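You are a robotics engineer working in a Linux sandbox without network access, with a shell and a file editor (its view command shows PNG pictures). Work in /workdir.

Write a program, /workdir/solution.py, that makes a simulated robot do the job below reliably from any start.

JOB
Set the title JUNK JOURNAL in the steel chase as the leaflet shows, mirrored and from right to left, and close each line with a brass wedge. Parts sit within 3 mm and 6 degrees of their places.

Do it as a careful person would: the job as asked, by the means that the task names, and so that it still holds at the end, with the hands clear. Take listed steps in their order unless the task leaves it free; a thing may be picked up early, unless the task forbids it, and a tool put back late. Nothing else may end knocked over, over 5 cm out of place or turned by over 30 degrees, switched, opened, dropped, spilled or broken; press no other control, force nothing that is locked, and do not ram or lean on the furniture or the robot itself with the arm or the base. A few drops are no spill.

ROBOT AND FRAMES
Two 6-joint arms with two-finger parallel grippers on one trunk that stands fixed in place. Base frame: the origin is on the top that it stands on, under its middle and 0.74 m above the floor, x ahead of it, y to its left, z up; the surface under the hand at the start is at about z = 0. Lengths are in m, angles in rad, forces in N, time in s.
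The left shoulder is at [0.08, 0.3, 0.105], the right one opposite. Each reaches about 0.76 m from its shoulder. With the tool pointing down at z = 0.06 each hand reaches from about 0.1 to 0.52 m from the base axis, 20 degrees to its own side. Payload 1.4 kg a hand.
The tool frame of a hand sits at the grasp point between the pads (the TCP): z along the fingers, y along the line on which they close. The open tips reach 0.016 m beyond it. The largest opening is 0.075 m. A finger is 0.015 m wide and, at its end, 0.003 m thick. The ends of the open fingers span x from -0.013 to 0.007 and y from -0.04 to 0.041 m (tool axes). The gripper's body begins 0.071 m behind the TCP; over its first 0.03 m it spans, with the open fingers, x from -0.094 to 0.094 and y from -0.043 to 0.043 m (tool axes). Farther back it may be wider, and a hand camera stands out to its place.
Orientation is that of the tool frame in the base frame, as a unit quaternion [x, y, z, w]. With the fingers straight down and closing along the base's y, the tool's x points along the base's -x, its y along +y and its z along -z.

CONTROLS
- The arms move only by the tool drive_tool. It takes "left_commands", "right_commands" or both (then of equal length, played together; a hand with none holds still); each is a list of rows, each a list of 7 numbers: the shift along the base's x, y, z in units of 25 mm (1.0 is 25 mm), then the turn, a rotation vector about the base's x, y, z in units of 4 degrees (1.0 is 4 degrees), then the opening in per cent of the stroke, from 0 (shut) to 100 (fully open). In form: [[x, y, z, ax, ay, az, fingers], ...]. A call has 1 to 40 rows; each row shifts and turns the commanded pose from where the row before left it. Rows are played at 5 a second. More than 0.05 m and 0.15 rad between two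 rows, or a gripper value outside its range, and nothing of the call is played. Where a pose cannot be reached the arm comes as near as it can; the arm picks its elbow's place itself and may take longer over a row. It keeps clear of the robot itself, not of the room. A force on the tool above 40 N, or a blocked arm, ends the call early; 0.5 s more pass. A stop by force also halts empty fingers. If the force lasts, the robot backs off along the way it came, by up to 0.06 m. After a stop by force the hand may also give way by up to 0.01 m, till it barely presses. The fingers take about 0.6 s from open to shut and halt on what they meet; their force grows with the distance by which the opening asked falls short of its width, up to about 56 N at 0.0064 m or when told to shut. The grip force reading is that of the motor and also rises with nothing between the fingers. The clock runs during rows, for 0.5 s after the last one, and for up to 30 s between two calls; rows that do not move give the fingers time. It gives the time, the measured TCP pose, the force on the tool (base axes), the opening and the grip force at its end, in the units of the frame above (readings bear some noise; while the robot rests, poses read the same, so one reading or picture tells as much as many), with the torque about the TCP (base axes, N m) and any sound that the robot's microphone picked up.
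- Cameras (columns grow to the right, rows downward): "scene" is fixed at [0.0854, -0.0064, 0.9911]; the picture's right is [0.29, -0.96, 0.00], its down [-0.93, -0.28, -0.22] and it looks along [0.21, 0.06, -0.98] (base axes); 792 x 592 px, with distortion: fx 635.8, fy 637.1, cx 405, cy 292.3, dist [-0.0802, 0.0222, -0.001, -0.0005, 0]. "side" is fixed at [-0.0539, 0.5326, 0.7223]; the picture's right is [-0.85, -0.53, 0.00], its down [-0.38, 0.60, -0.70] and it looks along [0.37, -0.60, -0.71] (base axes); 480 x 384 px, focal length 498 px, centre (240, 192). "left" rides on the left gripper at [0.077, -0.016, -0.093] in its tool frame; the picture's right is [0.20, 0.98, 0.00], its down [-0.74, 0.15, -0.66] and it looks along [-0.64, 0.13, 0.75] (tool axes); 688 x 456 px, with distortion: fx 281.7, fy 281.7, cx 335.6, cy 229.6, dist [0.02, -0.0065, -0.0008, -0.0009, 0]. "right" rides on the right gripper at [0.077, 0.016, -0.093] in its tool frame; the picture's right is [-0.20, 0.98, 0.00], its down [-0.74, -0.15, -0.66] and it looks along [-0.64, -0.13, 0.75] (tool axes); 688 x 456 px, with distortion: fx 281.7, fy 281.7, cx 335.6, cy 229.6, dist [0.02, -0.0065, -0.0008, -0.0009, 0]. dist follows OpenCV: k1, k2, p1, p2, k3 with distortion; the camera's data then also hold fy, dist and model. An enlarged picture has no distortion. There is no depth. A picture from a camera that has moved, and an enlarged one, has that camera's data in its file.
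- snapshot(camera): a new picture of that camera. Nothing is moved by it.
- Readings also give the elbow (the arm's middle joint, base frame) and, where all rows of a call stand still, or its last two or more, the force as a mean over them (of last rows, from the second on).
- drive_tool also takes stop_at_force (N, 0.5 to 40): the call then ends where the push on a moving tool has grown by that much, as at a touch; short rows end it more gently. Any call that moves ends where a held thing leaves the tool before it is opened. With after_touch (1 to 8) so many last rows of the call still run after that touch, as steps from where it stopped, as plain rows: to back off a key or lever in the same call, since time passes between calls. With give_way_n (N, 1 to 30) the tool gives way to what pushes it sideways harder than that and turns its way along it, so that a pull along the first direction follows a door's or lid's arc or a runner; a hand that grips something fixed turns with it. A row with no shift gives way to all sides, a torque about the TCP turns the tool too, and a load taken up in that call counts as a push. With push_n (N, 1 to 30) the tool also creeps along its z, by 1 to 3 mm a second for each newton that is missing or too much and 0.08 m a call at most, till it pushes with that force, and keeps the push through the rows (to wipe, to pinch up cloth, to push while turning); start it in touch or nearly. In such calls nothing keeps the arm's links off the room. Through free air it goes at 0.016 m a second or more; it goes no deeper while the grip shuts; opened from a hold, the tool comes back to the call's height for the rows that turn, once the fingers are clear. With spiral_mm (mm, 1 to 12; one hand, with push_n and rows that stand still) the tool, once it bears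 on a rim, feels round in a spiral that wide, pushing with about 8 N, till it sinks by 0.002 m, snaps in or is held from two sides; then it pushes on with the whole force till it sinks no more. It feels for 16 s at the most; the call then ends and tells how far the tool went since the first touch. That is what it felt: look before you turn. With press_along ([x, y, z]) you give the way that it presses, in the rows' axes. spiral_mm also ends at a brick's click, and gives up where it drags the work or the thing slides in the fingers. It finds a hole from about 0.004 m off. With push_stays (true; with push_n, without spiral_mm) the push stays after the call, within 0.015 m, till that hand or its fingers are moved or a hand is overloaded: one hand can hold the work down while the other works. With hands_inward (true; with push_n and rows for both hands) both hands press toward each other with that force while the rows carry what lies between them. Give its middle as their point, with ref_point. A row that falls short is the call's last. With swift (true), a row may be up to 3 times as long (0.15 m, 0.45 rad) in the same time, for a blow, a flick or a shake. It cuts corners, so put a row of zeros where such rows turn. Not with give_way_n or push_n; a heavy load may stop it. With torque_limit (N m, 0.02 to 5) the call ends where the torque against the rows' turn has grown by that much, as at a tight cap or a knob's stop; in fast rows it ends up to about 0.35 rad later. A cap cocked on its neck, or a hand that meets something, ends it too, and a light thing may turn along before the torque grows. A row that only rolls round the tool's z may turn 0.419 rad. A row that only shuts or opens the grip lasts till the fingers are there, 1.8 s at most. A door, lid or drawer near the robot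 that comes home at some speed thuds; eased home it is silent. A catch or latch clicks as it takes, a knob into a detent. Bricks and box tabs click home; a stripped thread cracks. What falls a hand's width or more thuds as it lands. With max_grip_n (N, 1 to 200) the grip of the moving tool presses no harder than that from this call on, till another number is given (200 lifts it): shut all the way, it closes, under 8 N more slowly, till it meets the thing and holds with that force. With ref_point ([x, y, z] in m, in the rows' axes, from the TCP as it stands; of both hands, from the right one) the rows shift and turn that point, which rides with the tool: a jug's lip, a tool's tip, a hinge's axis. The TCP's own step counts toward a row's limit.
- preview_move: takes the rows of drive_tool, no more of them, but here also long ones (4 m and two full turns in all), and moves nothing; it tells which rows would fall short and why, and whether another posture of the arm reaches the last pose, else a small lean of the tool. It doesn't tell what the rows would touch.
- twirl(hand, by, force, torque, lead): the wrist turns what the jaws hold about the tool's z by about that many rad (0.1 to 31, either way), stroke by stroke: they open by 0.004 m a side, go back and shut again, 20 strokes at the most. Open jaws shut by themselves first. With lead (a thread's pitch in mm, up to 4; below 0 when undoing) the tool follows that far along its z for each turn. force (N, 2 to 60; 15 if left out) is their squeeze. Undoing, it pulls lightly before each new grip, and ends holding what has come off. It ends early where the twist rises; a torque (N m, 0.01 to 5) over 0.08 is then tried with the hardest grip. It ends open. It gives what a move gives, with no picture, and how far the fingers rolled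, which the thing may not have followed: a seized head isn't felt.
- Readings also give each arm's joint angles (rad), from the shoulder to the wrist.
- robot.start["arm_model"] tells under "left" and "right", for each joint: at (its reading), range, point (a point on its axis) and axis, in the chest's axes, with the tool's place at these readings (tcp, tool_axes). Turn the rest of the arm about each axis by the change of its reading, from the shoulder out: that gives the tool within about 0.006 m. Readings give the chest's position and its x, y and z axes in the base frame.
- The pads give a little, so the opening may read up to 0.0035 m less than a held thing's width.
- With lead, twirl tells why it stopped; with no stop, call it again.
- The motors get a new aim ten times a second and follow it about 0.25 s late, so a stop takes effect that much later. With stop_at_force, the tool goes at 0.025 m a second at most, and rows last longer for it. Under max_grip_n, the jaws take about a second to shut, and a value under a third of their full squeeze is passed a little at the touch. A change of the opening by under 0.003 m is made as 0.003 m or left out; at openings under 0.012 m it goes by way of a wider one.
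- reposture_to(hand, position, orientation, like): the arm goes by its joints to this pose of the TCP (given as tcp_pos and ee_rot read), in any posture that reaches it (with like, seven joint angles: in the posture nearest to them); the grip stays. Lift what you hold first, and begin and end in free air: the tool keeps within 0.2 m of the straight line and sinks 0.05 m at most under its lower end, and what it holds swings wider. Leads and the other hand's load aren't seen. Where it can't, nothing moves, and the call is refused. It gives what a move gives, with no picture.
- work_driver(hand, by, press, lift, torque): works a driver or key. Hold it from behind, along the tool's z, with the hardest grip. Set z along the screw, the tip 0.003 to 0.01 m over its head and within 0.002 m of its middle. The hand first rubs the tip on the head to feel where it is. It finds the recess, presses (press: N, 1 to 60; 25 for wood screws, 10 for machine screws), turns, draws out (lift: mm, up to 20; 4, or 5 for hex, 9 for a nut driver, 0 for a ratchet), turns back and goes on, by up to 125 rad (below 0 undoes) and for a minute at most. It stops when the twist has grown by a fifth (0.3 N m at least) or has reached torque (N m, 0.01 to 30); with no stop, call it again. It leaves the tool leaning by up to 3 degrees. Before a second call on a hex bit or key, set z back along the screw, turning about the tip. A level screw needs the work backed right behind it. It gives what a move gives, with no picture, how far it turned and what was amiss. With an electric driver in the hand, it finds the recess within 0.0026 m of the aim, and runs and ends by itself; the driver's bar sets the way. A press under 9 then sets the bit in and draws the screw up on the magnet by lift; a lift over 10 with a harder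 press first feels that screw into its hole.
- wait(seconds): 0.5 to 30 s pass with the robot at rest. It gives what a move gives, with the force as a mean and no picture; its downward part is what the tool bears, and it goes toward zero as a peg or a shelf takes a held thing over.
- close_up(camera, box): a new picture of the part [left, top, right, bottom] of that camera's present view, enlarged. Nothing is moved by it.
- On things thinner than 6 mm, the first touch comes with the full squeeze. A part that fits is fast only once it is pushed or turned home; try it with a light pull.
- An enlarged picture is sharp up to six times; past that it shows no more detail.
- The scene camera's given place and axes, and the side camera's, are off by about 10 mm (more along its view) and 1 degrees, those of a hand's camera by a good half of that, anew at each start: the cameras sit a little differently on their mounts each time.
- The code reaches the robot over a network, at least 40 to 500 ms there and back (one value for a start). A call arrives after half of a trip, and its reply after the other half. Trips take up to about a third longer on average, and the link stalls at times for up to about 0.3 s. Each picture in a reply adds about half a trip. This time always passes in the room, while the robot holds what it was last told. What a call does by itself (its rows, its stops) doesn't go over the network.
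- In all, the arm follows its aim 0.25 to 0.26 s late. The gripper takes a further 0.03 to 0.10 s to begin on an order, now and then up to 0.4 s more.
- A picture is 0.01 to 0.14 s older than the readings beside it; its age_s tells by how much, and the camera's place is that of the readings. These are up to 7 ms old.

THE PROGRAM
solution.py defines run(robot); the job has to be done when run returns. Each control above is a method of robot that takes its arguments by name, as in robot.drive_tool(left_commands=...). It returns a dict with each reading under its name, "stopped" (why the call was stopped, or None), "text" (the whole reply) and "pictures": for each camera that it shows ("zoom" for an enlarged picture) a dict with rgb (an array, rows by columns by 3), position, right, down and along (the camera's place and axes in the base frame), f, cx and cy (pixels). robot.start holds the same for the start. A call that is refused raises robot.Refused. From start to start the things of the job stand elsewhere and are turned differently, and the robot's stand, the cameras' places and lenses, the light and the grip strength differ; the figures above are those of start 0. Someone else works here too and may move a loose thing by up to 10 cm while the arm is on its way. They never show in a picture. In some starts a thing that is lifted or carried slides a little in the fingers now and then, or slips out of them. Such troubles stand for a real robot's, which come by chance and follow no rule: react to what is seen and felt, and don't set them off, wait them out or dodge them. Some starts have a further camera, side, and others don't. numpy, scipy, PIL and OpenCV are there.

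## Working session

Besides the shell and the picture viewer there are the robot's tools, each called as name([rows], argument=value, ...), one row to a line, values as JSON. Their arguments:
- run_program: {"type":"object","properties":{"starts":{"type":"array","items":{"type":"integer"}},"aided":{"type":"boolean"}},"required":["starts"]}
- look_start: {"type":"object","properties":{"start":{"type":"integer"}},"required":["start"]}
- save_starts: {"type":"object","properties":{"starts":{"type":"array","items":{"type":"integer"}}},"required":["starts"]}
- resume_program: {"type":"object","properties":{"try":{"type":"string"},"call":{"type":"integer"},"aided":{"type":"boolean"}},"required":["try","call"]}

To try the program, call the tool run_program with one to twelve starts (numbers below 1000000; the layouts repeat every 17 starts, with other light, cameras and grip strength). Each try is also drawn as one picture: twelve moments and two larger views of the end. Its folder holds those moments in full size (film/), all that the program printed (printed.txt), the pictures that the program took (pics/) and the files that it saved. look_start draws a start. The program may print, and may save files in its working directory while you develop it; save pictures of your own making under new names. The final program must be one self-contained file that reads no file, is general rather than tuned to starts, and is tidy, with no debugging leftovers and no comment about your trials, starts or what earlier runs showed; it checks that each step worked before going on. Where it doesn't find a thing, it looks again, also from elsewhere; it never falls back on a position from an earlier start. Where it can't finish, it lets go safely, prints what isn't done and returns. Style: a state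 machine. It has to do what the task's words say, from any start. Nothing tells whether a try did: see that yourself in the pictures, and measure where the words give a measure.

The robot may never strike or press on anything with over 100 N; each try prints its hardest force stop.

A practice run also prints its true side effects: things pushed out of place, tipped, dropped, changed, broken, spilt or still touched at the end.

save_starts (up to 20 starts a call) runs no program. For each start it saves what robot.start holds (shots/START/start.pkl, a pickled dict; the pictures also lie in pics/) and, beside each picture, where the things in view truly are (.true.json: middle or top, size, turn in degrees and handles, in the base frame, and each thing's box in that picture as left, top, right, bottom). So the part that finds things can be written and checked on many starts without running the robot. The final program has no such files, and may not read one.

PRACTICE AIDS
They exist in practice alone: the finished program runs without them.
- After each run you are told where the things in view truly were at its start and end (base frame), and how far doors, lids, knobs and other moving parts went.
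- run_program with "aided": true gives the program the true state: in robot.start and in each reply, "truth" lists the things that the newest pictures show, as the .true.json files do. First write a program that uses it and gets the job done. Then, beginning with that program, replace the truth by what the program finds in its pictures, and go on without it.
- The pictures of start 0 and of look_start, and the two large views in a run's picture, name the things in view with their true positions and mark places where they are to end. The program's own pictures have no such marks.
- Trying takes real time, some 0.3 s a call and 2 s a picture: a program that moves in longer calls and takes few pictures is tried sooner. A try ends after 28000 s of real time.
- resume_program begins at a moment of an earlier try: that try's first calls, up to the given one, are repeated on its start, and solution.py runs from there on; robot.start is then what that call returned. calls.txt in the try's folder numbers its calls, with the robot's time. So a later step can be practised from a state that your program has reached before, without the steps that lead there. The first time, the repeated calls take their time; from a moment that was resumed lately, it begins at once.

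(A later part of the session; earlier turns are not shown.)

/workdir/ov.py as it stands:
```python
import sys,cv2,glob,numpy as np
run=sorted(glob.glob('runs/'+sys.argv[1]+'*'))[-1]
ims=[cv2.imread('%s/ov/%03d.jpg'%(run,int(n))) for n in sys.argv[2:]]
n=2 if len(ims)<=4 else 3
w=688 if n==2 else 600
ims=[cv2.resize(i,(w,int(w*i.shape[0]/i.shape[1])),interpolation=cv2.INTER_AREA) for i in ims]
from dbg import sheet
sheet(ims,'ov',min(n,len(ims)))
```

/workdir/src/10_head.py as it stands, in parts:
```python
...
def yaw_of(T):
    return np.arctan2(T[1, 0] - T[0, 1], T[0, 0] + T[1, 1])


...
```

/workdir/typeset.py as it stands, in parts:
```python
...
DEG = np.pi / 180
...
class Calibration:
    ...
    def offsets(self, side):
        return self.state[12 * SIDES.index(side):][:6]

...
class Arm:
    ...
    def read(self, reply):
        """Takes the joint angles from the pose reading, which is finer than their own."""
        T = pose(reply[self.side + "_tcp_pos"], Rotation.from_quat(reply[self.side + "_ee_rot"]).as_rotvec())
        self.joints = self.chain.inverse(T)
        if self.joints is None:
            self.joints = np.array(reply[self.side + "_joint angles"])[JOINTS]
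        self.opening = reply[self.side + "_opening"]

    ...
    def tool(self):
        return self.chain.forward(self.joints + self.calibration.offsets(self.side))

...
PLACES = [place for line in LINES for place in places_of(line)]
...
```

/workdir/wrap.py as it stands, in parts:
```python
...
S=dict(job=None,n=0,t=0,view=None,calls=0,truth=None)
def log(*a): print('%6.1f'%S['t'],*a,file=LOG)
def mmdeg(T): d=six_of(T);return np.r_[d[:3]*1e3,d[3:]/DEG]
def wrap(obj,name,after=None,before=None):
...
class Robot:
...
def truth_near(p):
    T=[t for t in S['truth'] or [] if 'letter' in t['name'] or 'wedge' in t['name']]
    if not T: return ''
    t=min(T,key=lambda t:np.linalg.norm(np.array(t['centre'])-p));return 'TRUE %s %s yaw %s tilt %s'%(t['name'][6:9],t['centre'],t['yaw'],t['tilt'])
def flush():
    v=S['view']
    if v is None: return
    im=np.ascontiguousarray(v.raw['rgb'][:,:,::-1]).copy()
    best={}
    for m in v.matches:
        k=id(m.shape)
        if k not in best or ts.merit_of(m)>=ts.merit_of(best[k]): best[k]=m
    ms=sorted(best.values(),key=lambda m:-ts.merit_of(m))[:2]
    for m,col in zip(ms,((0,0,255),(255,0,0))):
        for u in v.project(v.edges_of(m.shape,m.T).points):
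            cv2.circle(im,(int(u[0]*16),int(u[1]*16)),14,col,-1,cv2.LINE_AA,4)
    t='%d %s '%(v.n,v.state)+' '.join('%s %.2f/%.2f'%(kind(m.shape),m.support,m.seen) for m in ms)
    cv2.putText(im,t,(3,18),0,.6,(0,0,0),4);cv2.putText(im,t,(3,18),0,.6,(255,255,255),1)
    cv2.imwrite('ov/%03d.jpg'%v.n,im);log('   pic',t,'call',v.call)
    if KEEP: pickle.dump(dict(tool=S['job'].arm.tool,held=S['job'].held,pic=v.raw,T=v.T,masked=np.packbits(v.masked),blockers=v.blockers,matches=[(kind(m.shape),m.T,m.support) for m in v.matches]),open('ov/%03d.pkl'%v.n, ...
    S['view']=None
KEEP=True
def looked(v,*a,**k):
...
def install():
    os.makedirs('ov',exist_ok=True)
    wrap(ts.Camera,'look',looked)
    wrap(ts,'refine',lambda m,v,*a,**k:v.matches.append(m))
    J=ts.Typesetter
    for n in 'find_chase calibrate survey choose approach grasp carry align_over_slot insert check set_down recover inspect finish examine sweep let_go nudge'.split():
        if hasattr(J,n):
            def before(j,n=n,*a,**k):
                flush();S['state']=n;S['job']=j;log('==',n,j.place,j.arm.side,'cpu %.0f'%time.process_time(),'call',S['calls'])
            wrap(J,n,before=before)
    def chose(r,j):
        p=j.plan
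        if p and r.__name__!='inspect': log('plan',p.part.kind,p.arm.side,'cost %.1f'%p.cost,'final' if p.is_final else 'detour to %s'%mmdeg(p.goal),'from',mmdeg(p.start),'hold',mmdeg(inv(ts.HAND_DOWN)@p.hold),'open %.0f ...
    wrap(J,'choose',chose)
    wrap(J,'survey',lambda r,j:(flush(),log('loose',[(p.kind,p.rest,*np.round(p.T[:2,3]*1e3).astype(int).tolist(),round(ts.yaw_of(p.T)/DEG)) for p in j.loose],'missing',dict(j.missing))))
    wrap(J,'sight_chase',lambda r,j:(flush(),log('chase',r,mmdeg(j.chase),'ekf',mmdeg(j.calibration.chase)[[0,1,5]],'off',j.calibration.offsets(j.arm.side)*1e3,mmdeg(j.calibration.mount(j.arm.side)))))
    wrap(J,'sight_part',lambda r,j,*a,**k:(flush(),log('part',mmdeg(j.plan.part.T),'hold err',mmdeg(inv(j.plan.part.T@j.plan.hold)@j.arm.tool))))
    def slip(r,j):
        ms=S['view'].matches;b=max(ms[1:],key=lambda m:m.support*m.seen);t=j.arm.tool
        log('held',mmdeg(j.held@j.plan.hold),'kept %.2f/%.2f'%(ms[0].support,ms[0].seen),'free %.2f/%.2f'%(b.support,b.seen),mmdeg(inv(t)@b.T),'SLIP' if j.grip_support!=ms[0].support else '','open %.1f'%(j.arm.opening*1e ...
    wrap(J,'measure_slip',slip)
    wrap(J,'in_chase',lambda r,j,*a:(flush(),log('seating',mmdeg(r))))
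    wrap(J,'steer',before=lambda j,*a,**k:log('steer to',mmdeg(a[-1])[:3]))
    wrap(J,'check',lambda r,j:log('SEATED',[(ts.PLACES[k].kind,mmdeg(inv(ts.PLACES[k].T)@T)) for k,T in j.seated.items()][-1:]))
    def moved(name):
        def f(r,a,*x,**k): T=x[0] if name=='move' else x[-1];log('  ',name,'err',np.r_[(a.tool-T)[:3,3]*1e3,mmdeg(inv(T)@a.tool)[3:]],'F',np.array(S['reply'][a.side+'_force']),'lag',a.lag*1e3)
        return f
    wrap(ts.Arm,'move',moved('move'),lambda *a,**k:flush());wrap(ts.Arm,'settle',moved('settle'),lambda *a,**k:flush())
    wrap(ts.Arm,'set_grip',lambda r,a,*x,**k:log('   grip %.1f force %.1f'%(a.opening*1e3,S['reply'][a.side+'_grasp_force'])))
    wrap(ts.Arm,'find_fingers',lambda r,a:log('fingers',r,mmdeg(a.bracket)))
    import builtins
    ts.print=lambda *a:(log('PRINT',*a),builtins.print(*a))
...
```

```bash
cd /workdir && python - <<'EOF'
s=open('wrap.py').read()
a=s.index("    J=ts.Typesetter");b=s.index("    def moved(name):")
s=s[:a]+'''    J=ts.Typesetter
    def pl(j): return ts.PLACES.index(j.place) if j.place else None
    for n in 'find_chase calibrate survey choose approach grasp carry line_up lower slide_home release set_down recover inspect finish examine'.split():
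        def before(j,n=n,*a,**k):
            flush();S['state']=n;S['job']=j;log('==',n,pl(j),j.arm.side,'cpu %.0f'%time.process_time(),'call',S['calls'])
        wrap(J,n,before=before)
    def chose(r,j):
        p=j.plan
        if r and r.__name__=='approach': log('PLAN',p.part.kind,p.arm.side,'cost %.1f'%p.cost,'final' if p.is_final else 'detour to %s'%mmdeg(p.goal),'from',mmdeg(p.start),'hold',mmdeg(inv(ts.HAND_DOWN)@p.hold),'open %.0f'%(p.opening*1e3))
    wrap(J,'choose',chose)
    def stock(r,j): flush();b=j.bench;log('LOOSE',' '.join('%s%d(%d,%d,%d|%d)'%(p.kind,p.rest,*np.round(p.T[:3,3]*1e3),ts.yaw_of(p.T)/DEG) for p in b.loose),'missing',dict(b.missing),'leads',np.round(np.array(j.leads).reshape(-1,3)[:3,:2]*1e3).tolist())
    wrap(J,'survey',stock);wrap(J,'examine',stock)
    wrap(J,'sight_chase',lambda r,j:(flush(),log('chase',r,mmdeg(j.bench.chase),'ekf',mmdeg(j.calibration.chase)[[0,1,5]],'off',j.calibration.offsets(j.arm.side)*1e3)))
    wrap(J,'sight_part',lambda r,j,p,*a,**k:(flush(),log('part',mmdeg(p.T),'hold err',mmdeg(inv(p.T@j.plan.hold)@j.arm.tool),truth_near(p.centre))))
    def was(j): S['held']=j.held
    def slip(r,j):
        ms=S['view'].matches;d=mmdeg(j.held@inv(S['held']));big=np.abs(d[:3]).max()>1.5 or np.abs(d[3:]).max()>2
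        log('held',mmdeg(j.held@j.plan.hold),'kept %.2f/%.2f'%(ms[0].support,ms[0].seen),'best %.2f'%max(m.support for m in ms),'SLIP %s'%d if big else '','open %.1f'%(j.arm.opening*1e3),truth_near((j.arm.tool@j.held)[:3,3]))
    wrap(J,'sight_held',slip,was)
    wrap(J,'steer',lambda r,j,*a:(flush(),log('seating',mmdeg(r),'aim',mmdeg(a[-1])[:3])))
    def seat(r,b,v,p): log('   seat',p.kind,None if r is None else mmdeg(inv(p.T)@r)[[0,1,5]],'%.2f/%.2f'%max((m.support,m.seen) for m in v.matches[-2:]))
    wrap(ts.Bench,'fit_seated',seat)
    wrap(J,'inspect',lambda r,j:(flush(),log('INSPECTED',' '.join('%s%s'%(p.kind,mmdeg(inv(p.T)@T)[[0,1,5]]) for p,T in j.bench.seated.items()))))
'''+s[b:]
s=s.replace(",'lag',a.lag*1e3)",")")
s=s.replace("    for m,col in zip(ms,((0,0,255),(255,0,0))):","    if v.state=='inspect': ms=list(best.values())\n    for m,col in zip(ms,((0,0,255),)+((255,0,0),)*20):")
s=s.replace("for m in ms)\n    cv2.putText","for m in ms[:3])\n    cv2.putText")
s=s.replace("KEEP=True","KEEP=True")
open('wrap.py','w').write(s)
EOF
cat solution.py; df -h /workdir | tail -1; du -sh runs; du -sh runs/018_start2/*
```

```text
import sys; sys.path.insert(0,'/workdir')
from wrap import run
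/dev/vda        252G  3.5G   78G   5% /
1.8G	runs
8.0K	runs/018_start2/calls.txt
3.6M	runs/018_start2/film
1.5M	runs/018_start2/film.png
52K	runs/018_start2/log.txt
189M	runs/018_start2/ov
72M	runs/018_start2/pics
4.0K	runs/018_start2/printed.txt
4.0K	runs/018_start2/solution.py
```

run_program(starts=[102,103,105,106,107,108], aided=true)

```text
start 102: the program ran to its end; ended at 1013 s after 432 calls; force stops 0; side effects: none; picture: runs/019_start102/film.png
truly, at the start (base frame, m): type chase middle [0.361, 0.056, 0.008], turned 1.0 degrees; letter j block middle [0.373, -0.313, 0.012], turned -57.0 degrees; letter u block middle [0.355, 0.183, 0.012], turned -147.0 degrees; letter n block middle [0.397, -0.059, 0.012], turned -43.0 degrees; letter k block middle [0.31, 0.289, 0.012], turned -47.0 degrees; brass wedge middle [0.179, -0.142, 0.011], turned 94.0 degrees; letter j block middle [0.21, 0.116, 0.012], turned 79.0 degrees; letter o block middle [0.373, -0.217, 0.012], turned 9.0 degrees; letter u block middle [0.203, -0.023, 0.012], turned 81.0 degrees; letter r block middle [0.261, 0.28, 0.012], turned 139.0 degrees; letter n block middle [0.503, 0.004, 0.012], turned 144.0 degrees; letter a block middle [0.455, -0.064, 0.012], turned 63.0 degrees; letter l block middle [0.488, -0.143, 0.012], turned 89.0 degrees; brass wedge middle [0.269, -0.196, 0.011], turned -58.0 degrees; purple ticket pack middle [0.257, 0.345, 0.007], turned -87.0 degrees; green ticket pack middle [0.257, 0.419, 0.007], turned -94.0 degrees
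truly, at the end (base frame, m): type chase middle [0.361, 0.056, 0.008], turned 1.0 degrees; letter j block middle [0.399, 0.087, 0.019], turned 2.0 degrees; letter u block middle [0.391, 0.026, 0.019], turned 1.0 degrees; letter n block middle [0.36, 0.086, 0.019], turned 2.0 degrees; letter k block middle [0.339, 0.086, 0.019], turned 1.0 degrees; brass wedge middle [0.291, 0.025, 0.018], turned -179.0 degrees; letter j block middle [0.432, 0.028, 0.019], turned 1.0 degrees; letter o block middle [0.413, 0.027, 0.019], turned 1.0 degrees; letter u block middle [0.381, 0.086, 0.019], turned 2.0 degrees; letter r block middle [0.372, 0.026, 0.019], turned 1.0 degrees; letter n block middle [0.352, 0.026, 0.019], turned -179.0 degrees; letter a block middle [0.329, 0.026, 0.019], turned 1.0 degrees; letter l block middle [0.308, 0.025, 0.019], turned 1.0 degrees; brass wedge middle [0.32, 0.086, 0.018], turned 1.0 degrees; marbled section middle [0.05, -0.524, 0.013], turned -89.0 degrees; music section middle [0.05, -0.612, 0.013], turned -89.0 degrees
inspect: a part doesn't sit in its place
inspect: a part doesn't sit in its place
Both lines are set and wedged.
robot time 1012 cpu 50 pics 190 calls 432

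start 103: the program ran to its end; ended at 1303 s after 772 calls; force stops 0; side effects: none; picture: runs/019_start103/film.png
truly, at the start (base frame, m): type chase middle [0.401, 0.037, 0.008], turned 172.0 degrees; letter j block middle [0.183, 0.096, 0.012], turned -50.0 degrees; letter u block middle [0.22, 0.244, 0.012], turned 68.0 degrees; letter n block middle [0.19, -0.157, 0.012], turned -13.0 degrees; letter k block middle [0.437, 0.269, 0.012], turned 79.0 degrees; brass wedge middle [0.376, -0.217, 0.011], turned 25.0 degrees; letter j block middle [0.294, 0.174, 0.012], turned -176.0 degrees; letter o block middle [0.308, -0.159, 0.012], turned 127.0 degrees; letter u block middle [0.429, 0.176, 0.012], turned 74.0 degrees; letter r block middle [0.297, 0.267, 0.012], turned 66.0 degrees; letter n block middle [0.476, 0.166, 0.012], turned -163.0 degrees; letter a block middle [0.399, -0.147, 0.012], turned -18.0 degrees; letter l block middle [0.187, 0.012, 0.012], turned 114.0 degrees; brass wedge middle [0.286, -0.269, 0.011], turned 64.0 degrees; purple ticket pack middle [0.257, 0.395, 0.007], turned -87.0 degrees; moth section middle [0.19, -0.474, 0.013], turned -91.0 degrees
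truly, at the end (base frame, m): type chase middle [0.401, 0.037, 0.008], turned 172.0 degrees; letter j block middle [0.183, 0.096, 0.012], turned -50.0 degrees; letter u block middle [0.253, 0.063, 0.012], turned 29.0 degrees; letter n block middle [0.256, -0.042, 0.012], turned -150.0 degrees; letter k block middle [0.225, -0.039, 0.012], turned 9.0 degrees; brass wedge middle [0.376, -0.217, 0.011], turned 25.0 degrees; letter j block middle [0.287, -0.097, 0.012], turned -152.0 degrees; letter o block middle [0.308, -0.159, 0.012], turned 127.0 degrees; letter u block middle [0.365, 0.012, 0.017], turned 171.0 degrees; letter r block middle [0.297, 0.267, 0.012], turned 66.0 degrees; letter n block middle [0.476, 0.166, 0.012], turned -163.0 degrees; letter a block middle [0.399, -0.147, 0.012], turned -18.0 degrees; letter l block middle [0.187, 0.012, 0.012], turned 114.0 degrees; brass wedge middle [0.286, -0.269, 0.011], turned 64.0 degrees; cream ticket pack middle [0.257, 0.543, 0.007], turned -86.0 degrees; green ticket pack middle [0.257, 0.469, 0.007], turned -94.0 degrees
inspect: a part doesn't sit in its place
approach: U isn't where it was seen
choose: no U is in reach
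slide_home: the chase isn't where it was seen
inspect: a part doesn't sit in its place
approach: K isn't where it was seen
lower: the part doesn't enter the slot
lower: the part doesn't enter the slot
lower: the part doesn't enter the slot
lower: the part doesn't enter the slot
lower: the part doesn't enter the slot
lower: the part doesn't enter the slot
line_up: the part doesn't come in line with the slot
line_up: the part doesn't come in line with the slot
line_up: the part doesn't come in line with the slot
set_down: row 1 steps farther than a row can; nothing moved
set_down: row 1 steps farther than a row can; nothing moved
set_down: row 1 steps farther than a row can; nothing moved
Not set: J of JUNK, U of JUNK, N of JUNK, K of JUNK, W of JUNK, J of JOURNAL, O of JOURNAL, U of JOURNAL, R of JOURNAL, N of JOURNAL, A of JOURNAL, L of JOURNAL, W of JOURNAL
robot time 1303 cpu 323 pics 497 calls 765

start 105: the program ran to its end; ended at 1265 s after 611 calls; force stops 0; side effects: none; picture: runs/019_start105/film.png
truly, at the start (base frame, m): type chase middle [0.353, -0.095, 0.008], turned -91.0 degrees; letter j block middle [0.34, 0.071, 0.012], turned 49.0 degrees; letter u block middle [0.368, -0.25, 0.012], turned 128.0 degrees; letter n block middle [0.39, -0.305, 0.012], turned 42.0 degrees; letter k block middle [0.477, -0.084, 0.012], turned 111.0 degrees; brass wedge middle [0.266, -0.387, 0.011], turned 153.0 degrees; letter j block middle [0.556, 0.072, 0.012], turned 72.0 degrees; letter o block middle [0.475, -0.333, 0.012], turned 75.0 degrees; letter u block middle [0.295, 0.146, 0.012], turned -121.0 degrees; letter r block middle [0.177, -0.065, 0.012], turned -33.0 degrees; letter n block middle [0.476, -0.269, 0.012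], turned -178.0 degrees; letter a block middle [0.488, -0.13, 0.012], turned -14.0 degrees; letter l block middle [0.178, -0.117, 0.012], turned 89.0 degrees; brass wedge middle [0.238, -0.164, 0.011], turned -53.0 degrees; ticket rack middle [0.377, 0.43, 0.023], turned -90.0 degrees; green ticket pack middle [0.257, 0.319, 0.007], turned -94.0 degrees
truly, at the end (base frame, m): type chase middle [0.353, -0.095, 0.008], turned -91.0 degrees; letter j block middle [0.382, -0.135, 0.019], turned -92.0 degrees; letter u block middle [0.383, -0.117, 0.019], turned -92.0 degrees; letter n block middle [0.383, -0.096, 0.019], turned 88.0 degrees; letter k block middle [0.384, -0.074, 0.019], turned -92.0 degrees; brass wedge middle [0.325, -0.023, 0.018], turned 89.0 degrees; letter j block middle [0.321, -0.165, 0.019], turned -91.0 degrees; letter o block middle [0.322, -0.145, 0.019], turned 89.0 degrees; letter u block middle [0.323, -0.124, 0.019], turned -92.0 degrees; letter r block middle [0.323, -0.105, 0.019], turned -92.0 degrees; letter n block middle [0.323, -0.085, 0.019], turned 88.0 degrees; letter a block middle [0.324, -0.062, 0.019], turned -92.0 degrees; letter l block middle [0.325, -0.041, 0.019], turned -92.0 degrees; brass wedge middle [0.385, -0.056, 0.018], turned -92.0 degrees; marbled section middle [0.05, -0.624, 0.013], turned -89.0 degrees; moth section middle [0.19, -0.624, 0.013], turned -91.0 degrees
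line_up: the part doesn't come in line with the slot
inspect: a part doesn't sit in its place
lower: the part doesn't enter the slot
lower: the part doesn't enter the slot
lower: the part doesn't enter the slot
inspect: a part doesn't sit in its place
Both lines are set and wedged.
robot time 1265 cpu 78 pics 271 calls 611

start 106: the program ran to its end; ended at 740 s after 338 calls; force stops 0; side effects: none; picture: runs/019_start106/film.png
truly, at the start (base frame, m): type chase middle [0.39, -0.335, 0.008], turned -99.0 degrees; letter j block middle [0.249, -0.427, 0.012], turned 143.0 degrees; letter u block middle [0.239, -0.165, 0.012], turned -177.0 degrees; letter n block middle [0.156, -0.481, 0.012], turned -109.0 degrees; letter k block middle [0.218, -0.474, 0.012], turned -54.0 degrees; brass wedge middle [0.402, -0.568, 0.011], turned -148.0 degrees; letter j block middle [0.098, -0.142, 0.012], turned 95.0 degrees; letter o block middle [0.24, -0.38, 0.012], turned 45.0 degrees; letter u block middle [0.442, -0.085, 0.012], turned -111.0 degrees; letter r block middle [0.495, -0.208, 0.012], turned -8.0 degrees; letter n block middle [0.455, -0.505, 0.012], turned -39.0 degrees; letter a block middle [0.274, -0.577, 0.012], turned -99.0 degrees; letter l block middle [0.319, -0.191, 0.012], turned -115.0 degrees; brass wedge middle [0.382, -0.477, 0.011], turned -104.0 degrees; ticket rack middle [0.377, 0.23, 0.023], turned -90.0 degrees; keeper bar middle [0.48, 0.23, 0.011], turned -88.0 degrees
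truly, at the end (base frame, m): type chase middle [0.39, -0.335, 0.008], turned -99.0 degrees; letter j block middle [0.413, -0.378, 0.019], turned -99.0 degrees; letter u block middle [0.416, -0.361, 0.019], turned -99.0 degrees; letter n block middle [0.419, -0.34, 0.019], turned -99.0 degrees; letter k block middle [0.423, -0.319, 0.019], turned -99.0 degrees; brass wedge middle [0.372, -0.261, 0.018], turned 81.0 degrees; letter j block middle [0.349, -0.4, 0.019], turned -99.0 degrees; letter o block middle [0.352, -0.381, 0.019], turned 81.0 degrees; letter u block middle [0.355, -0.359, 0.019], turned -99.0 degrees; letter r block middle [0.358, -0.341, 0.019], turned -99.0 degrees; letter n block middle [0.361, -0.32, 0.019], turned -100.0 degrees; letter a block middle [0.365, -0.297, 0.019], turned -99.0 degrees; letter l block middle [0.369, -0.277, 0.019], turned -99.0 degrees; brass wedge middle [0.426, -0.301, 0.018], turned -99.0 degrees; marbled section middle [0.05, -0.824, 0.013], turned -89.0 degrees; moth section middle [0.19, -0.824, 0.013], turned -91.0 degrees
line_up: the chase isn't where it was seen
Both lines are set and wedged.
robot time 740 cpu 35 pics 151 calls 338

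start 107: the program ran to its end; ended at 1359 s after 620 calls; force stops 0; side effects: none; picture: runs/019_start107/film.png
truly, at the start (base frame, m): type chase middle [0.368, -0.001, 0.008], turned -88.0 degrees; letter j block middle [0.104, -0.047, 0.012], turned 118.0 degrees; letter u block middle [0.316, 0.158, 0.012], turned -113.0 degrees; letter n block middle [0.484, -0.028, 0.012], turned -96.0 degrees; letter k block middle [0.276, 0.217, 0.012], turned -41.0 degrees; brass wedge middle [0.252, -0.173, 0.011], turned 99.0 degrees; letter j block middle [0.256, 0.036, 0.012], turned -44.0 degrees; letter o block middle [0.502, 0.092, 0.012], turned -102.0 degrees; letter u block middle [0.443, 0.242, 0.012], turned -61.0 degrees; letter r block middle [0.268, 0.115, 0.012], turned 71.0 degrees; letter n block middle [0.412, -0.201, 0.012], turned -48.0 degrees; letter a block middle [0.502, -0.122, 0.012], turned 73.0 degrees; letter l block middle [0.251, -0.072, 0.012], turned 0.0 degrees; brass wedge middle [0.35, -0.174, 0.011], turned 45.0 degrees; purple ticket pack middle [0.257, 0.395, 0.007], turned -87.0 degrees; green ticket pack middle [0.257, 0.469, 0.007], turned -94.0 degrees
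truly, at the end (base frame, m): type chase middle [0.368, -0.001, 0.008], turned -88.0 degrees; letter j block middle [0.34, -0.073, 0.019], turned -88.0 degrees; letter u block middle [0.398, -0.022, 0.019], turned -88.0 degrees; letter n block middle [0.337, 0.007, 0.019], turned -88.0 degrees; letter k block middle [0.397, 0.02, 0.019], turned -88.0 degrees; brass wedge middle [0.396, 0.038, 0.018], turned 92.0 degrees; letter j block middle [0.399, -0.04, 0.019], turned -88.0 degrees; letter o block middle [0.339, -0.053, 0.019], turned 92.0 degrees; letter u block middle [0.339, -0.032, 0.019], turned -88.0 degrees; letter r block middle [0.338, -0.013, 0.019], turned -88.0 degrees; letter n block middle [0.398, -0.001, 0.019], turned -88.0 degrees; letter a block middle [0.337, 0.03, 0.019], turned -88.0 degrees; letter l block middle [0.336, 0.051, 0.019], turned -88.0 degrees; brass wedge middle [0.335, 0.068, 0.018], turned 92.0 degrees; page rest middle [0.12, -0.562, 0.006], turned -90.0 degrees; music section middle [0.05, -0.562, 0.013], turned -89.0 degrees
inspect: a part doesn't sit in its place
lower: the part doesn't enter the slot
slide_home: the part doesn't go home
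slide_home: the part doesn't go home
Both lines are set and wedged.
robot time 1359 cpu 64 pics 273 calls 620

start 108: the program ran to its end; ended at 582 s after 252 calls; force stops 0; side effects: none; picture: runs/019_start108/film.png
truly, at the start (base frame, m): type chase middle [0.45, -0.019, 0.008], turned 89.0 degrees; letter j block middle [0.279, -0.032, 0.012], turned -129.0 degrees; letter u block middle [0.359, 0.162, 0.012], turned 40.0 degrees; letter n block middle [0.466, -0.2, 0.012], turned -5.0 degrees; letter k block middle [0.292, 0.166, 0.012], turned -24.0 degrees; brass wedge middle [0.252, -0.17, 0.011], turned 158.0 degrees; letter j block middle [0.418, 0.263, 0.012], turned 169.0 degrees; letter o block middle [0.322, -0.022, 0.012], turned -180.0 degrees; letter u block middle [0.27, 0.259, 0.012], turned 122.0 degrees; letter r block middle [0.417, 0.172, 0.012], turned -109.0 degrees; letter n block middle [0.341, 0.031, 0.012], turned -124.0 degrees; letter a block middle [0.366, -0.209, 0.012], turned -7.0 degrees; letter l block middle [0.188, -0.151, 0.012], turned -19.0 degrees; brass wedge middle [0.302, -0.074, 0.011], turned 115.0 degrees; purple ticket pack middle [0.257, 0.345, 0.007], turned -87.0 degrees; green ticket pack middle [0.257, 0.419, 0.007], turned -94.0 degrees
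truly, at the end (base frame, m): type chase middle [0.451, -0.019, 0.008], turned 89.0 degrees; letter j block middle [0.279, -0.032, 0.012], turned -129.0 degrees; letter u block middle [0.359, 0.162, 0.012], turned 40.0 degrees; letter n block middle [0.466, -0.2, 0.012], turned -5.0 degrees; letter k block middle [0.292, 0.166, 0.012], turned -24.0 degrees; brass wedge middle [0.252, -0.17, 0.011], turned 158.0 degrees; letter j block middle [0.423, -0.007, 0.023], turned 85.0 degrees; letter o block middle [0.322, -0.022, 0.012], turned -180.0 degrees; letter u block middle [0.274, 0.067, 0.012], turned 61.0 degrees; letter r block middle [0.417, 0.172, 0.012], turned -109.0 degrees; letter n block middle [0.171, 0.157, 0.012], turned -118.0 degrees; letter a block middle [0.366, -0.209, 0.012], turned -7.0 degrees; letter l block middle [0.188, -0.151, 0.012], turned -19.0 degrees; brass wedge middle [0.302, -0.074, 0.011], turned 115.0 degrees; marbled section middle [0.05, -0.524, 0.013], turned -89.0 degrees; music section middle [0.05, -0.612, 0.013], turned -89.0 degrees
approach: J isn't where it was seen
slide_home: the part doesn't go home
slide_home: the part doesn't go home
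slide_home: the part doesn't go home
line_up: the part doesn't come in line with the slot
line_up: the part doesn't come in line with the slot
line_up: the part doesn't come in line with the slot
set_down: row 1 steps farther than a row can; nothing moved
set_down: row 1 steps farther than a row can; nothing moved
set_down: row 1 steps farther than a row can; nothing moved
set_down: row 1 steps farther than a row can; nothing moved
set_down: row 1 steps farther than a row can; nothing moved
set_down: row 1 steps farther than a row can; nothing moved
set_down: row 1 steps farther than a row can; nothing moved
set_down: row 1 steps farther than a row can; nothing moved
Not set: U of JUNK, N of JUNK, K of JUNK, W of JUNK, J of JOURNAL, O of JOURNAL, U of JOURNAL, R of JOURNAL, N of JOURNAL, A of JOURNAL, L of JOURNAL, W of JOURNAL
robot time 582 cpu 32 pics 114 calls 240
```

```bash
cd /workdir; ls runs/019_start103 runs/019_start103/film | head -30; grep -n "PRINT\|PLAN\|STOPPED\|SLIP\|INSPECTED\|LOOSE\|SOUND" runs/019_start103/log.txt | cut -c1-230 | head -32
```

```text
runs/019_start103:
calls.txt
film
film.png
log.txt
ov
pics
printed.txt
solution.py

runs/019_start103/film:
00_0s.png
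01_43s.png
02_94s.png
03_160s.png
04_257s.png
05_353s.png
06_469s.png
07_582s.png
08_732s.png
09_910s.png
10_1071s.png
11_1303s.png
33:  43.2 LOOSE J0(181,86,0|-51) L0(183,2,0|112) U0(221,237,0|67) W0(278,-281,0|64) U0(429,163,0|73) R0(299,257,0|65) N0(184,-162,0|166) K0(440,255,0|78) N0(475,155,0|15) O0(301,-169,0|125) W0(369,-228,0|23) A0(393,-160,0|-18) J0(
35:  43.2 PLAN J left cost 0.0 final from [ 293.9  166.1    0.    -0.    -0.  -177.1] hold [  -1.1    0.   -26.2   -0.    -0.  -180. ] open 41
74:  97.5 PLAN U left cost 0.1 final from [429.5 163.1   0.    0.    0.   73. ] hold [  -3.2    0.   -27.1  -15.7   -0.  -179.3] open 41
98: 133.8 held [ 1.6 -0.4  1.3 -0.  46.7 -0. ] kept 0.68/0.43 best 0.87 SLIP [ 1.9 -0.  -0.5 -0.  46.3 -0. ] open 24.3 TRUE  j  [0.359, 0.013, 0.019] yaw 172.0 tilt 0
133: 189.2 PRINT inspect: a part doesn't sit in its place
180: 197.9 LOOSE J0(181,86,0|-51) L0(183,2,0|112) U0(221,237,0|67) N0(475,155,0|15) R0(299,257,0|65) K0(440,256,0|78) N0(184,-163,0|166) O0(301,-169,0|125) W0(369,-228,0|23) A0(393,-160,0|-18) W0(278,-281,0|64) missing {'U': 1} le
185: 238.5 LOOSE J0(181,86,0|-51) L0(183,2,0|112) U0(221,237,0|67) N0(475,155,0|15) R0(299,257,0|65) K0(440,256,0|78) N0(184,-163,0|166) O0(301,-169,0|125) W0(369,-228,0|23) A0(393,-160,0|-18) W0(278,-281,0|64) U0(179,9,-2|112) mi
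187: 238.5 PLAN U left cost 0.1 final from [179.3   9.4  -2.1   0.7   0.8 112.8] hold [  -3.2    0.   -27.1  -15.7   -0.  -179.3] open 41
189: 249.5 PRINT approach: U isn't where it was seen
308: 334.2 LOOSE J0(181,86,0|-51) L0(183,2,0|112) U0(221,237,0|67) N0(475,155,0|15) K0(440,255,0|78) R0(299,257,0|65) N0(184,-162,0|166) O0(301,-169,0|125) W0(369,-228,0|23) A0(393,-160,0|-18) J0(358,2,0|171) W0(278,-281,0|64) N0(
328: 397.0 LOOSE J0(181,86,0|-51) L0(183,2,0|112) U0(221,237,0|67) N0(475,155,0|15) K0(440,255,0|78) R0(299,257,0|65) N0(184,-162,0|166) O0(301,-169,0|125) W0(369,-228,0|23) A0(393,-160,0|-18) J0(358,2,0|171) W0(278,-281,0|64) N0(
336: 427.0 LOOSE J0(181,86,0|-51) L0(183,2,0|112) U0(221,237,0|67) N0(475,155,0|15) K0(440,255,0|78) R0(299,257,0|65) N0(184,-162,0|166) O0(301,-169,0|125) W0(369,-228,0|23) A0(393,-160,0|-18) J0(358,2,0|171) W0(278,-281,0|64) N0(
338: 427.0 PLAN J right cost 7.4 detour to [355.  -78.8   0.    0.    0.  120. ] from [357.7   1.6   0.    0.    0.  171.9] hold [  -1.1    0.   -26.2   -0.    -0.  -180. ] open 30
362: 460.9 PRINT choose: no U is in reach
484: 552.9 LOOSE J0(181,86,0|-51) L0(183,2,0|112) U0(221,236,0|67) N0(475,155,0|15) R0(299,257,0|65) K0(440,255,0|78) N0(184,-163,0|166) O0(301,-169,0|125) W0(369,-228,0|23) A0(393,-160,0|-18) J0(354,-79,-1|119) W0(278,-281,0|64) 
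493: 616.2 LOOSE J0(181,86,0|-51) L0(183,2,0|112) U0(221,236,0|67) N0(475,155,0|15) R0(299,257,0|65) K0(440,255,0|78) N0(184,-163,0|166) O0(301,-169,0|125) W0(369,-228,0|23) A0(393,-160,0|-18) J0(354,-79,-1|119) W0(278,-281,0|64) 
495: 631.2 PLAN U left cost 0.1 final from [221.3 236.4   0.    0.    0.   67.3] hold [  -3.2    0.   -27.1  -15.7   -0.  -179.3] open 41
540: 691.5 PLAN N right cost 0.1 final from [ 184.3 -162.5    0.     0.     0.   166.3] hold [  -3.2    0.   -27.1  -15.7   -0.  -179.3] open 41
571: 732.4 held [-0.8  0.2  8.1 -0.1 51.7  0.1] kept 0.57/0.51 best 0.86 SLIP [-1.2  0.1  6.5 -0.  51.3  0. ] open 24.3 TRUE  u  [0.376, 0.01, 0.019] yaw 172.0 tilt 0
577: 757.3 PRINT slide_home: the chase isn't where it was seen
585: 761.8 held [-1.1  0.1  1.5 -0.1  0.3  0.1] kept 0.27/0.72 best 0.83 SLIP [  5.8  -0.   -2.9   0.  -51.4   0. ] open 24.3 TRUE  n  [0.405, 0.01, 0.087] yaw -6.0 tilt 51
608: 809.4 PLAN K left cost 0.2 final from [440.1 255.5   0.    0.    0.   78.4] hold [  -3.2    0.   -27.1  -15.7   -0.  -179.3] open 41
669: 873.7 PRINT inspect: a part doesn't sit in its place
672: 873.7 PLAN U left cost 3.0 detour to [250.   61.1   0.    0.    0.   30. ] from [363.6  10.9  10.1   0.1   0.5 174.3] hold [  -1.1    0.   -26.2   -0.    -0.  -180. ] open 41
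693: 908.0 PLAN N left cost 3.1 detour to [250.  -43.9   0.    0.    0.   30. ] from [392.1   6.8  10.1   0.1   0.6 171.3] hold [  -3.2    0.   -27.1  -15.7   -0.  -179.3] open 41
718: 945.4 PLAN K left cost 3.2 detour to [355.  166.1   0.    0.    0.   60. ] from [413.5   4.1  10.1   0.1   0.6 171.2] hold [  -3.2    0.   -27.1  -15.7   -0.  -179.3] open 41
721: 953.4 PRINT approach: K isn't where it was seen
749: 961.5 LOOSE J0(181,86,0|-51) L0(183,2,0|112) U0(249,64,2|29) N0(475,155,0|15) R0(299,257,0|65) O0(301,-169,0|125) W0(369,-228,0|23) A0(393,-160,0|-18) J0(354,-79,-1|119) N0(252,-42,4|29) U4(370,-108,8|-60) K0(221,-48,0|7) W0(
751: 961.5 PLAN J right cost 0.0 final from [353.5 -78.5  -0.9   0.1  -0.3 119.5] hold [  -1.1    0.   -26.2   -0.    -0.  -180. ] open 41
789:1028.1 PRINT lower: the part doesn't enter the slot
808:1044.4 PRINT lower: the part doesn't enter the slot
843:1076.0 PRINT lower: the part doesn't enter the slot
```

```bash
cd /workdir && sed -n '84,133p' runs/019_start103/log.txt | cut -c1-190 | grep -v "==\|move err"
```

```text
 114.2    grip 24.3 force 56.5
 121.9    pic 34 carry C 0.95/0.61 call 62
 121.9 chase True [396.   34.    0.5   0.1   0.3 171.2] ekf [396.5  34.4 171.3] off [ -0.7  -0.9   5.6   8.6 -25.3 -50.7]
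 121.9 held [-1.4 -0.3  1.1 -0.   0.3  0. ] kept 0.74/0.68 best 0.74  open 24.3 TRUE  u  [0.38, 0.013, 0.059] yaw 172.0 tilt 0
 121.9    pic 35 carry hU 0.74/0.68 call 63
 128.4    settle err [-0.2  0.1  1.3  0.  -0.  -0.3] F [-0.5  0.7 -0.6]
 128.4 held [-1.5 -0.3  1.1 -0.   0.4 -0. ] kept 0.72/0.56 best 0.75  open 24.3 TRUE  u  [0.38, 0.01, 0.032] yaw 172.0 tilt 0
 128.4    pic 36 line_up C 0.80/0.42 hU 0.75/0.56 call 65
 128.4 seating [17.6 29.9 20.2  0.2 -0.   0.4] aim [16.7 30.  19.5]
 133.8    settle err [ 0.7 -0.1  0.5 -0.  -0.2 -0.2] F [ 1.  -1.   1.2]
 133.8 held [ 1.6 -0.4  1.3 -0.  46.7 -0. ] kept 0.68/0.43 best 0.87 SLIP [ 1.9 -0.  -0.5 -0.  46.3 -0. ] open 24.3 TRUE  j  [0.359, 0.013, 0.019] yaw 172.0 tilt 0
 133.8    pic 37 lower hU 0.87/0.58 C 0.65/0.37 call 67
 133.8 seating [ 43.5  30.1  12.4   0.3 -46.    0.2] aim [20.7 30.   7. ]
 161.7    settle err [ 0.9 -0.2  0.1 -0.   0.  -0.2] F [ 0.6 -0.9 -0.5]
 161.7 held [ 1.6 -0.4  1.3 -0.  46.7 -0. ] kept 0.00/0.00 best 0.34  open 24.3 TRUE  j  [0.361, 0.013, 0.019] yaw 173.0 tilt 0
 161.7    pic 38 slide_home C 0.82/0.65 hU 0.34/0.17 call 72
 161.7 seating [20.3 30.7  6.7 -0.2  0.1 -0.5] aim [20.7 30.   7. ]
 163.5    grip 33.3 force 0.2
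 165.5    seat U None 0.27/0.17
 165.5    pic 39 release C 0.86/0.67 U 0.27/0.17 call 75
 174.1    grip 74.9 force 0.1
 174.1    pic 40 inspect C 0.99/0.82 call 79
 174.1 chase True [396.7  34.3  -1.9   0.3   0.5 171.4] ekf [396.6  34.4 171.2] off [ -0.6  -1.6   4.7   8.9 -25.9 -52.6]
 174.1    seat J [-1.2 -0.3  0.6] 0.95/0.74
 174.1    seat U None 0.32/0.90
 178.9    pic 41 inspect C 0.99/0.83 J 0.95/0.74 U 0.32/0.90 call 80
 178.9    pic 42 inspect C 0.93/0.81 call 82
 178.9 chase True [396.6  34.6   0.3   0.2   0.4 171.1] ekf [396.7  34.6 171.2] off [ -0.6  -1.4   4.7   8.8 -25.6 -52.4]
 178.9    seat J [-1.   0.   0.5] 0.75/0.87
 178.9    seat U None 0.29/0.58
 184.1    pic 43 inspect C 0.85/0.80 J 0.75/0.87 U 0.29/0.58 call 83
 184.1    pic 44 inspect C 0.96/0.86 call 85
 184.1 chase True [396.9  35.7  -0.5  -0.9   0.3 171.6] ekf [396.4  35.  171.3] off [ -0.2  -1.    4.   10.4 -25.2 -52.5]
 184.1    seat J [-1.6 -0.5  0.4] 0.96/0.77
 184.1    seat U None 0.31/0.88
 189.2    pic 45 inspect C 0.94/0.85 J 0.96/0.77 U 0.31/0.88 call 86
 189.2    pic 46 inspect C 0.94/0.75 call 88
 189.2 chase True [397.4  33.4   1.7   0.1   0.8 171.3] ekf [396.2  35.1 171.3] off [ -0.3  -2.1   7.9   9.7 -26.  -52.9]
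 189.2    seat J [-1.1 -0.1  0.3] 0.88/0.90
 189.2    seat U None 0.33/0.86
 189.2 PRINT inspect: a part doesn't sit in its place
```

```bash
cd /workdir && python ov.py 019_start103 36 37 41 45
```

```text
(no output)
```

View /workdir/pics/ov.png

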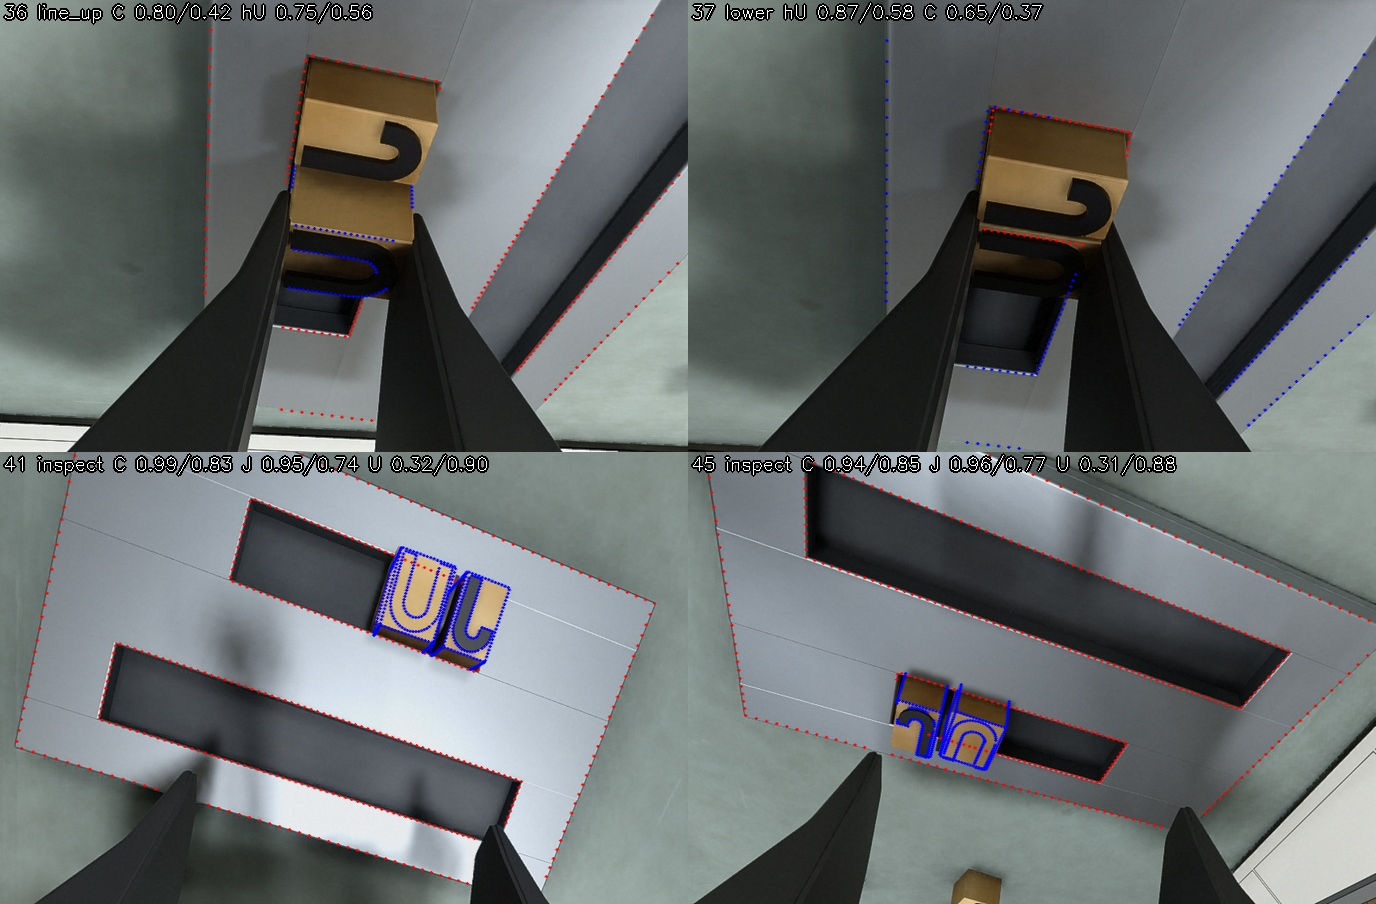

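```bash
cd /workdir && for s in 102 105 106 107 108; do echo "## $s"; grep -n "PRINT\|STOPPED\|SLIP\|SOUND" runs/019_start$s/log.txt | cut -c1-200 | head -9; done; for s in 102 105 106 107; do grep INSPECTED runs/019_start$s/log.txt | tail -1 | cut -c1-330; done
```

```text
## 102
107: 175.4 PRINT inspect: a part doesn't sit in its place
191: 306.4 held [ 0.3 -0.3 -0.5  0.1 -2.5 -0.1] kept 0.55/0.69 best 0.71 SLIP [ 1.3 -0.1 -1.   0.  -2.7 -0. ] open 24.3 TRUE  n  [0.356, 0.086, 0.03] yaw 1.0 tilt 0
399: 540.0 PRINT inspect: a part doesn't sit in its place
818:1012.4 PRINT Both lines are set and wedged.
## 105
542: 665.9 held [-1.9  0.1  6.6 -0.  37.8  0. ] kept 0.63/0.49 best 0.83 SLIP [-0.8  0.   6.   0.  37.5  0. ] open 24.3 TRUE  r  [0.323, -0.104, 0.019] yaw -92.0 tilt 0
561: 694.1 PRINT line_up: the part doesn't come in line with the slot
568: 698.1 held [-1.5 -0.   0.2 -0.1  0.3  0.1] kept 0.24/0.64 best 0.79 SLIP [  4.    0.1  -3.9  -0.  -37.7   0.1] open 24.3 TRUE  n  [0.325, -0.074, 0.064] yaw -91.0 tilt 38
576: 720.7 held [-2.7  0.1  7.6 -0.1 37.8  0.1] kept 0.63/0.49 best 0.90 SLIP [-1.6  0.1  6.6 -0.  37.5 -0. ] open 24.3 TRUE  r  [0.323, -0.104, 0.019] yaw -92.0 tilt 0
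660: 781.8 PRINT inspect: a part doesn't sit in its place
866:1079.5 held [-2.8 -0.   1.6  0.   1.8  0. ] kept 0.66/0.53 best 0.84 SLIP [-1.9 -0.   2.2  0.   0.9  0. ] open 24.3 TRUE wed [0.325, -0.022, 0.059] yaw -92.0 tilt 2
882:1094.7 PRINT lower: the part doesn't enter the slot
909:1116.8 PRINT lower: the part doesn't enter the slot
928:1131.8 PRINT lower: the part doesn't enter the slot
## 106
515: 626.9 PRINT line_up: the chase isn't where it was seen
655: 739.7 PRINT Both lines are set and wedged.
## 107
166: 231.5 held [-0.6  0.3  4.9 -0.1 41.   0.1] kept 0.72/0.56 best 0.94 SLIP [ 0.9  0.1  4.7 -0.  41.   0. ] open 24.2 TRUE  u  [0.398, -0.019, 0.019] yaw -88.0 tilt 0
222: 297.3 PRINT inspect: a part doesn't sit in its place
709: 913.0 PRINT lower: the part doesn't enter the slot
750: 954.3 held [-0.3  0.  -4.  -0.1 14.9  0.2] kept 0.42/0.40 best 0.60 SLIP [-0.9 -0.  -3.1  0.  14.9 -0. ] open 24.4 TRUE  r  [0.338, -0.013, 0.019] yaw -88.0 tilt 1
753: 954.3 PRINT slide_home: the part doesn't go home
760: 959.4 held [ 0.8  0.1 -0.7 -0.1  0.2  0.2] kept 0.42/0.55 best 0.66 SLIP [  0.    0.    3.3  -0.  -14.7   0. ] open 24.4 TRUE  n  [0.337, 0.018, 0.058] yaw -88.0 tilt 14
790: 996.7 held [-0.3  0.1 -4.  -0.1 14.9  0.3] kept 0.40/0.40 best 0.60 SLIP [-0.9 -0.  -3.1  0.  14.9 -0. ] open 24.4 TRUE  r  [0.338, -0.013, 0.019] yaw -88.0 tilt 1
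793: 996.7 PRINT slide_home: the part doesn't go home
798:1002.5 held [-0.8  0.1 -2.6 -0.1 20.5  0.3] kept 0.42/0.55 best 0.80 SLIP [-0.2  0.   1.3  0.   5.6 -0. ] open 24.4 TRUE  n  [0.489, -0.01, 0.064] yaw -95.0 tilt 14
## 108
58:  95.9 PRINT approach: J isn't where it was seen
135: 189.0 held [ 0.1 -0.   0.9  0.  42.8  0. ] kept 0.58/0.35 best 0.79 SLIP [ 0.8  0.  -0.8  0.  42.6 -0. ] open 24.4 TRUE  j  [0.421, 0.021, 0.02] yaw 89.0 tilt 9
142: 211.6 PRINT slide_home: the part doesn't go home
149: 216.5 held [-1.7 -0.   0.9 -0.   0.   0.1] kept 0.32/0.68 best 0.88 SLIP [ -1.1   0.    0.1   0.  -42.8   0. ] open 24.4 TRUE  u  [0.422, -0.007, 0.091] yaw 89.0 tilt 43
179: 267.1 held [ 1.6  0.  -0.8 -0.  45.3  0.1] kept 0.58/0.36 best 0.76 SLIP [ 2.3  0.  -2.7  0.  44.9 -0. ] open 24.4 TRUE  j  [0.421, 0.021, 0.019] yaw 89.0 tilt 7
186: 291.6 PRINT slide_home: the part doesn't go home
193: 296.5 held [-1.8 -0.   1.  -0.   0.2  0.1] kept 0.24/0.70 best 0.86 SLIP [ -3.5  -0.1   0.4   0.  -45.1  -0. ] open 24.4 TRUE  u  [0.42, -0.012, 0.096] yaw 89.0 tilt 46
219: 344.2 held [ 0.4 -0.1  0.3 -0.  40.5  0.1] kept 0.64/0.35 best 0.89 SLIP [ 1.1 -0.  -1.7  0.  40.  -0. ] open 24.4 TRUE  u  [0.421, 0.002, 0.019] yaw 89.0 tilt 1
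230: 370.6 PRINT slide_home: the part doesn't go home
 997.3 INSPECTED J[-0.2 -0.1  0.7] U[-0.  -0.1  0.7] N[0.1 0.  0.7] K[0.1 0.2 0.5] W[-0.5  0.6  0.2] J[ 1.1  0.4 -0.3] O[1.2 0.1 0.3] U[1.4 0.1 0.3] R[ 1.3 -0.2 -0.5] N[ 1.4  0.3 -0.1] A[ 1.5  0.3 -0. ] L[ 1.7  0.2 -0.5] W[0.8 0.2 0.8]
1258.5 INSPECTED J[ 0.7  0.1 -0.3] U[ 0.8 -0.1 -0.4] N[ 0.9  0.1 -0.5] K[ 0.4  0.1 -1.1] W[0.1 0.3 1.1] J[ 1.1 -0.3 -0.4] O[ 1.1 -0.1 -0.3] U[ 1.2  0.  -0.3] R[ 1.5 -0.4 -0.3] N[ 1.5 -0.5 -0.3] A[ 1.7 -0.1 -0.1] L[ 1.8  0.2 -0.4] W[0.2 0.2 0.1]
 732.5 INSPECTED J[ 0.5 -0.2 -0.3] U[ 0.6  0.1 -0.4] N[ 0.9 -0.1 -0.3] K[ 1.   0.3 -0.2] W[1.3 0.2 0.1] J[ 0.7  0.1 -0.1] O[ 0.9  0.3 -0.2] U[ 1.1 -0.2  0.1] R[ 1.4 -0.  -0.2] N[ 1.2 -0.3 -0.7] A[ 0.9 -0.3  0.1] L[ 1.  -0.  -0.3] W[ 0.8  0.5 -0.6]
1351.6 INSPECTED J[ 0.6 -0.2 -0.4] U[ 0.8 -0.5 -0.2] N[ 0.9 -0.3 -0.2] K[ 1.  -0.6 -0.3] W[ 0.9 -1.1  0.1] J[1.  0.  0.3] O[ 1.1  0.1 -1.2] U[ 1.1 -0.  -0.3] R[ 1.4 -0.4 -0.2] N[ 1.5 -0.4 -0.1] A[ 1.6 -0.1 -0.2] L[ 1.7 -0.3 -0.3] W[ 1.1 -0.5  1.1]
```

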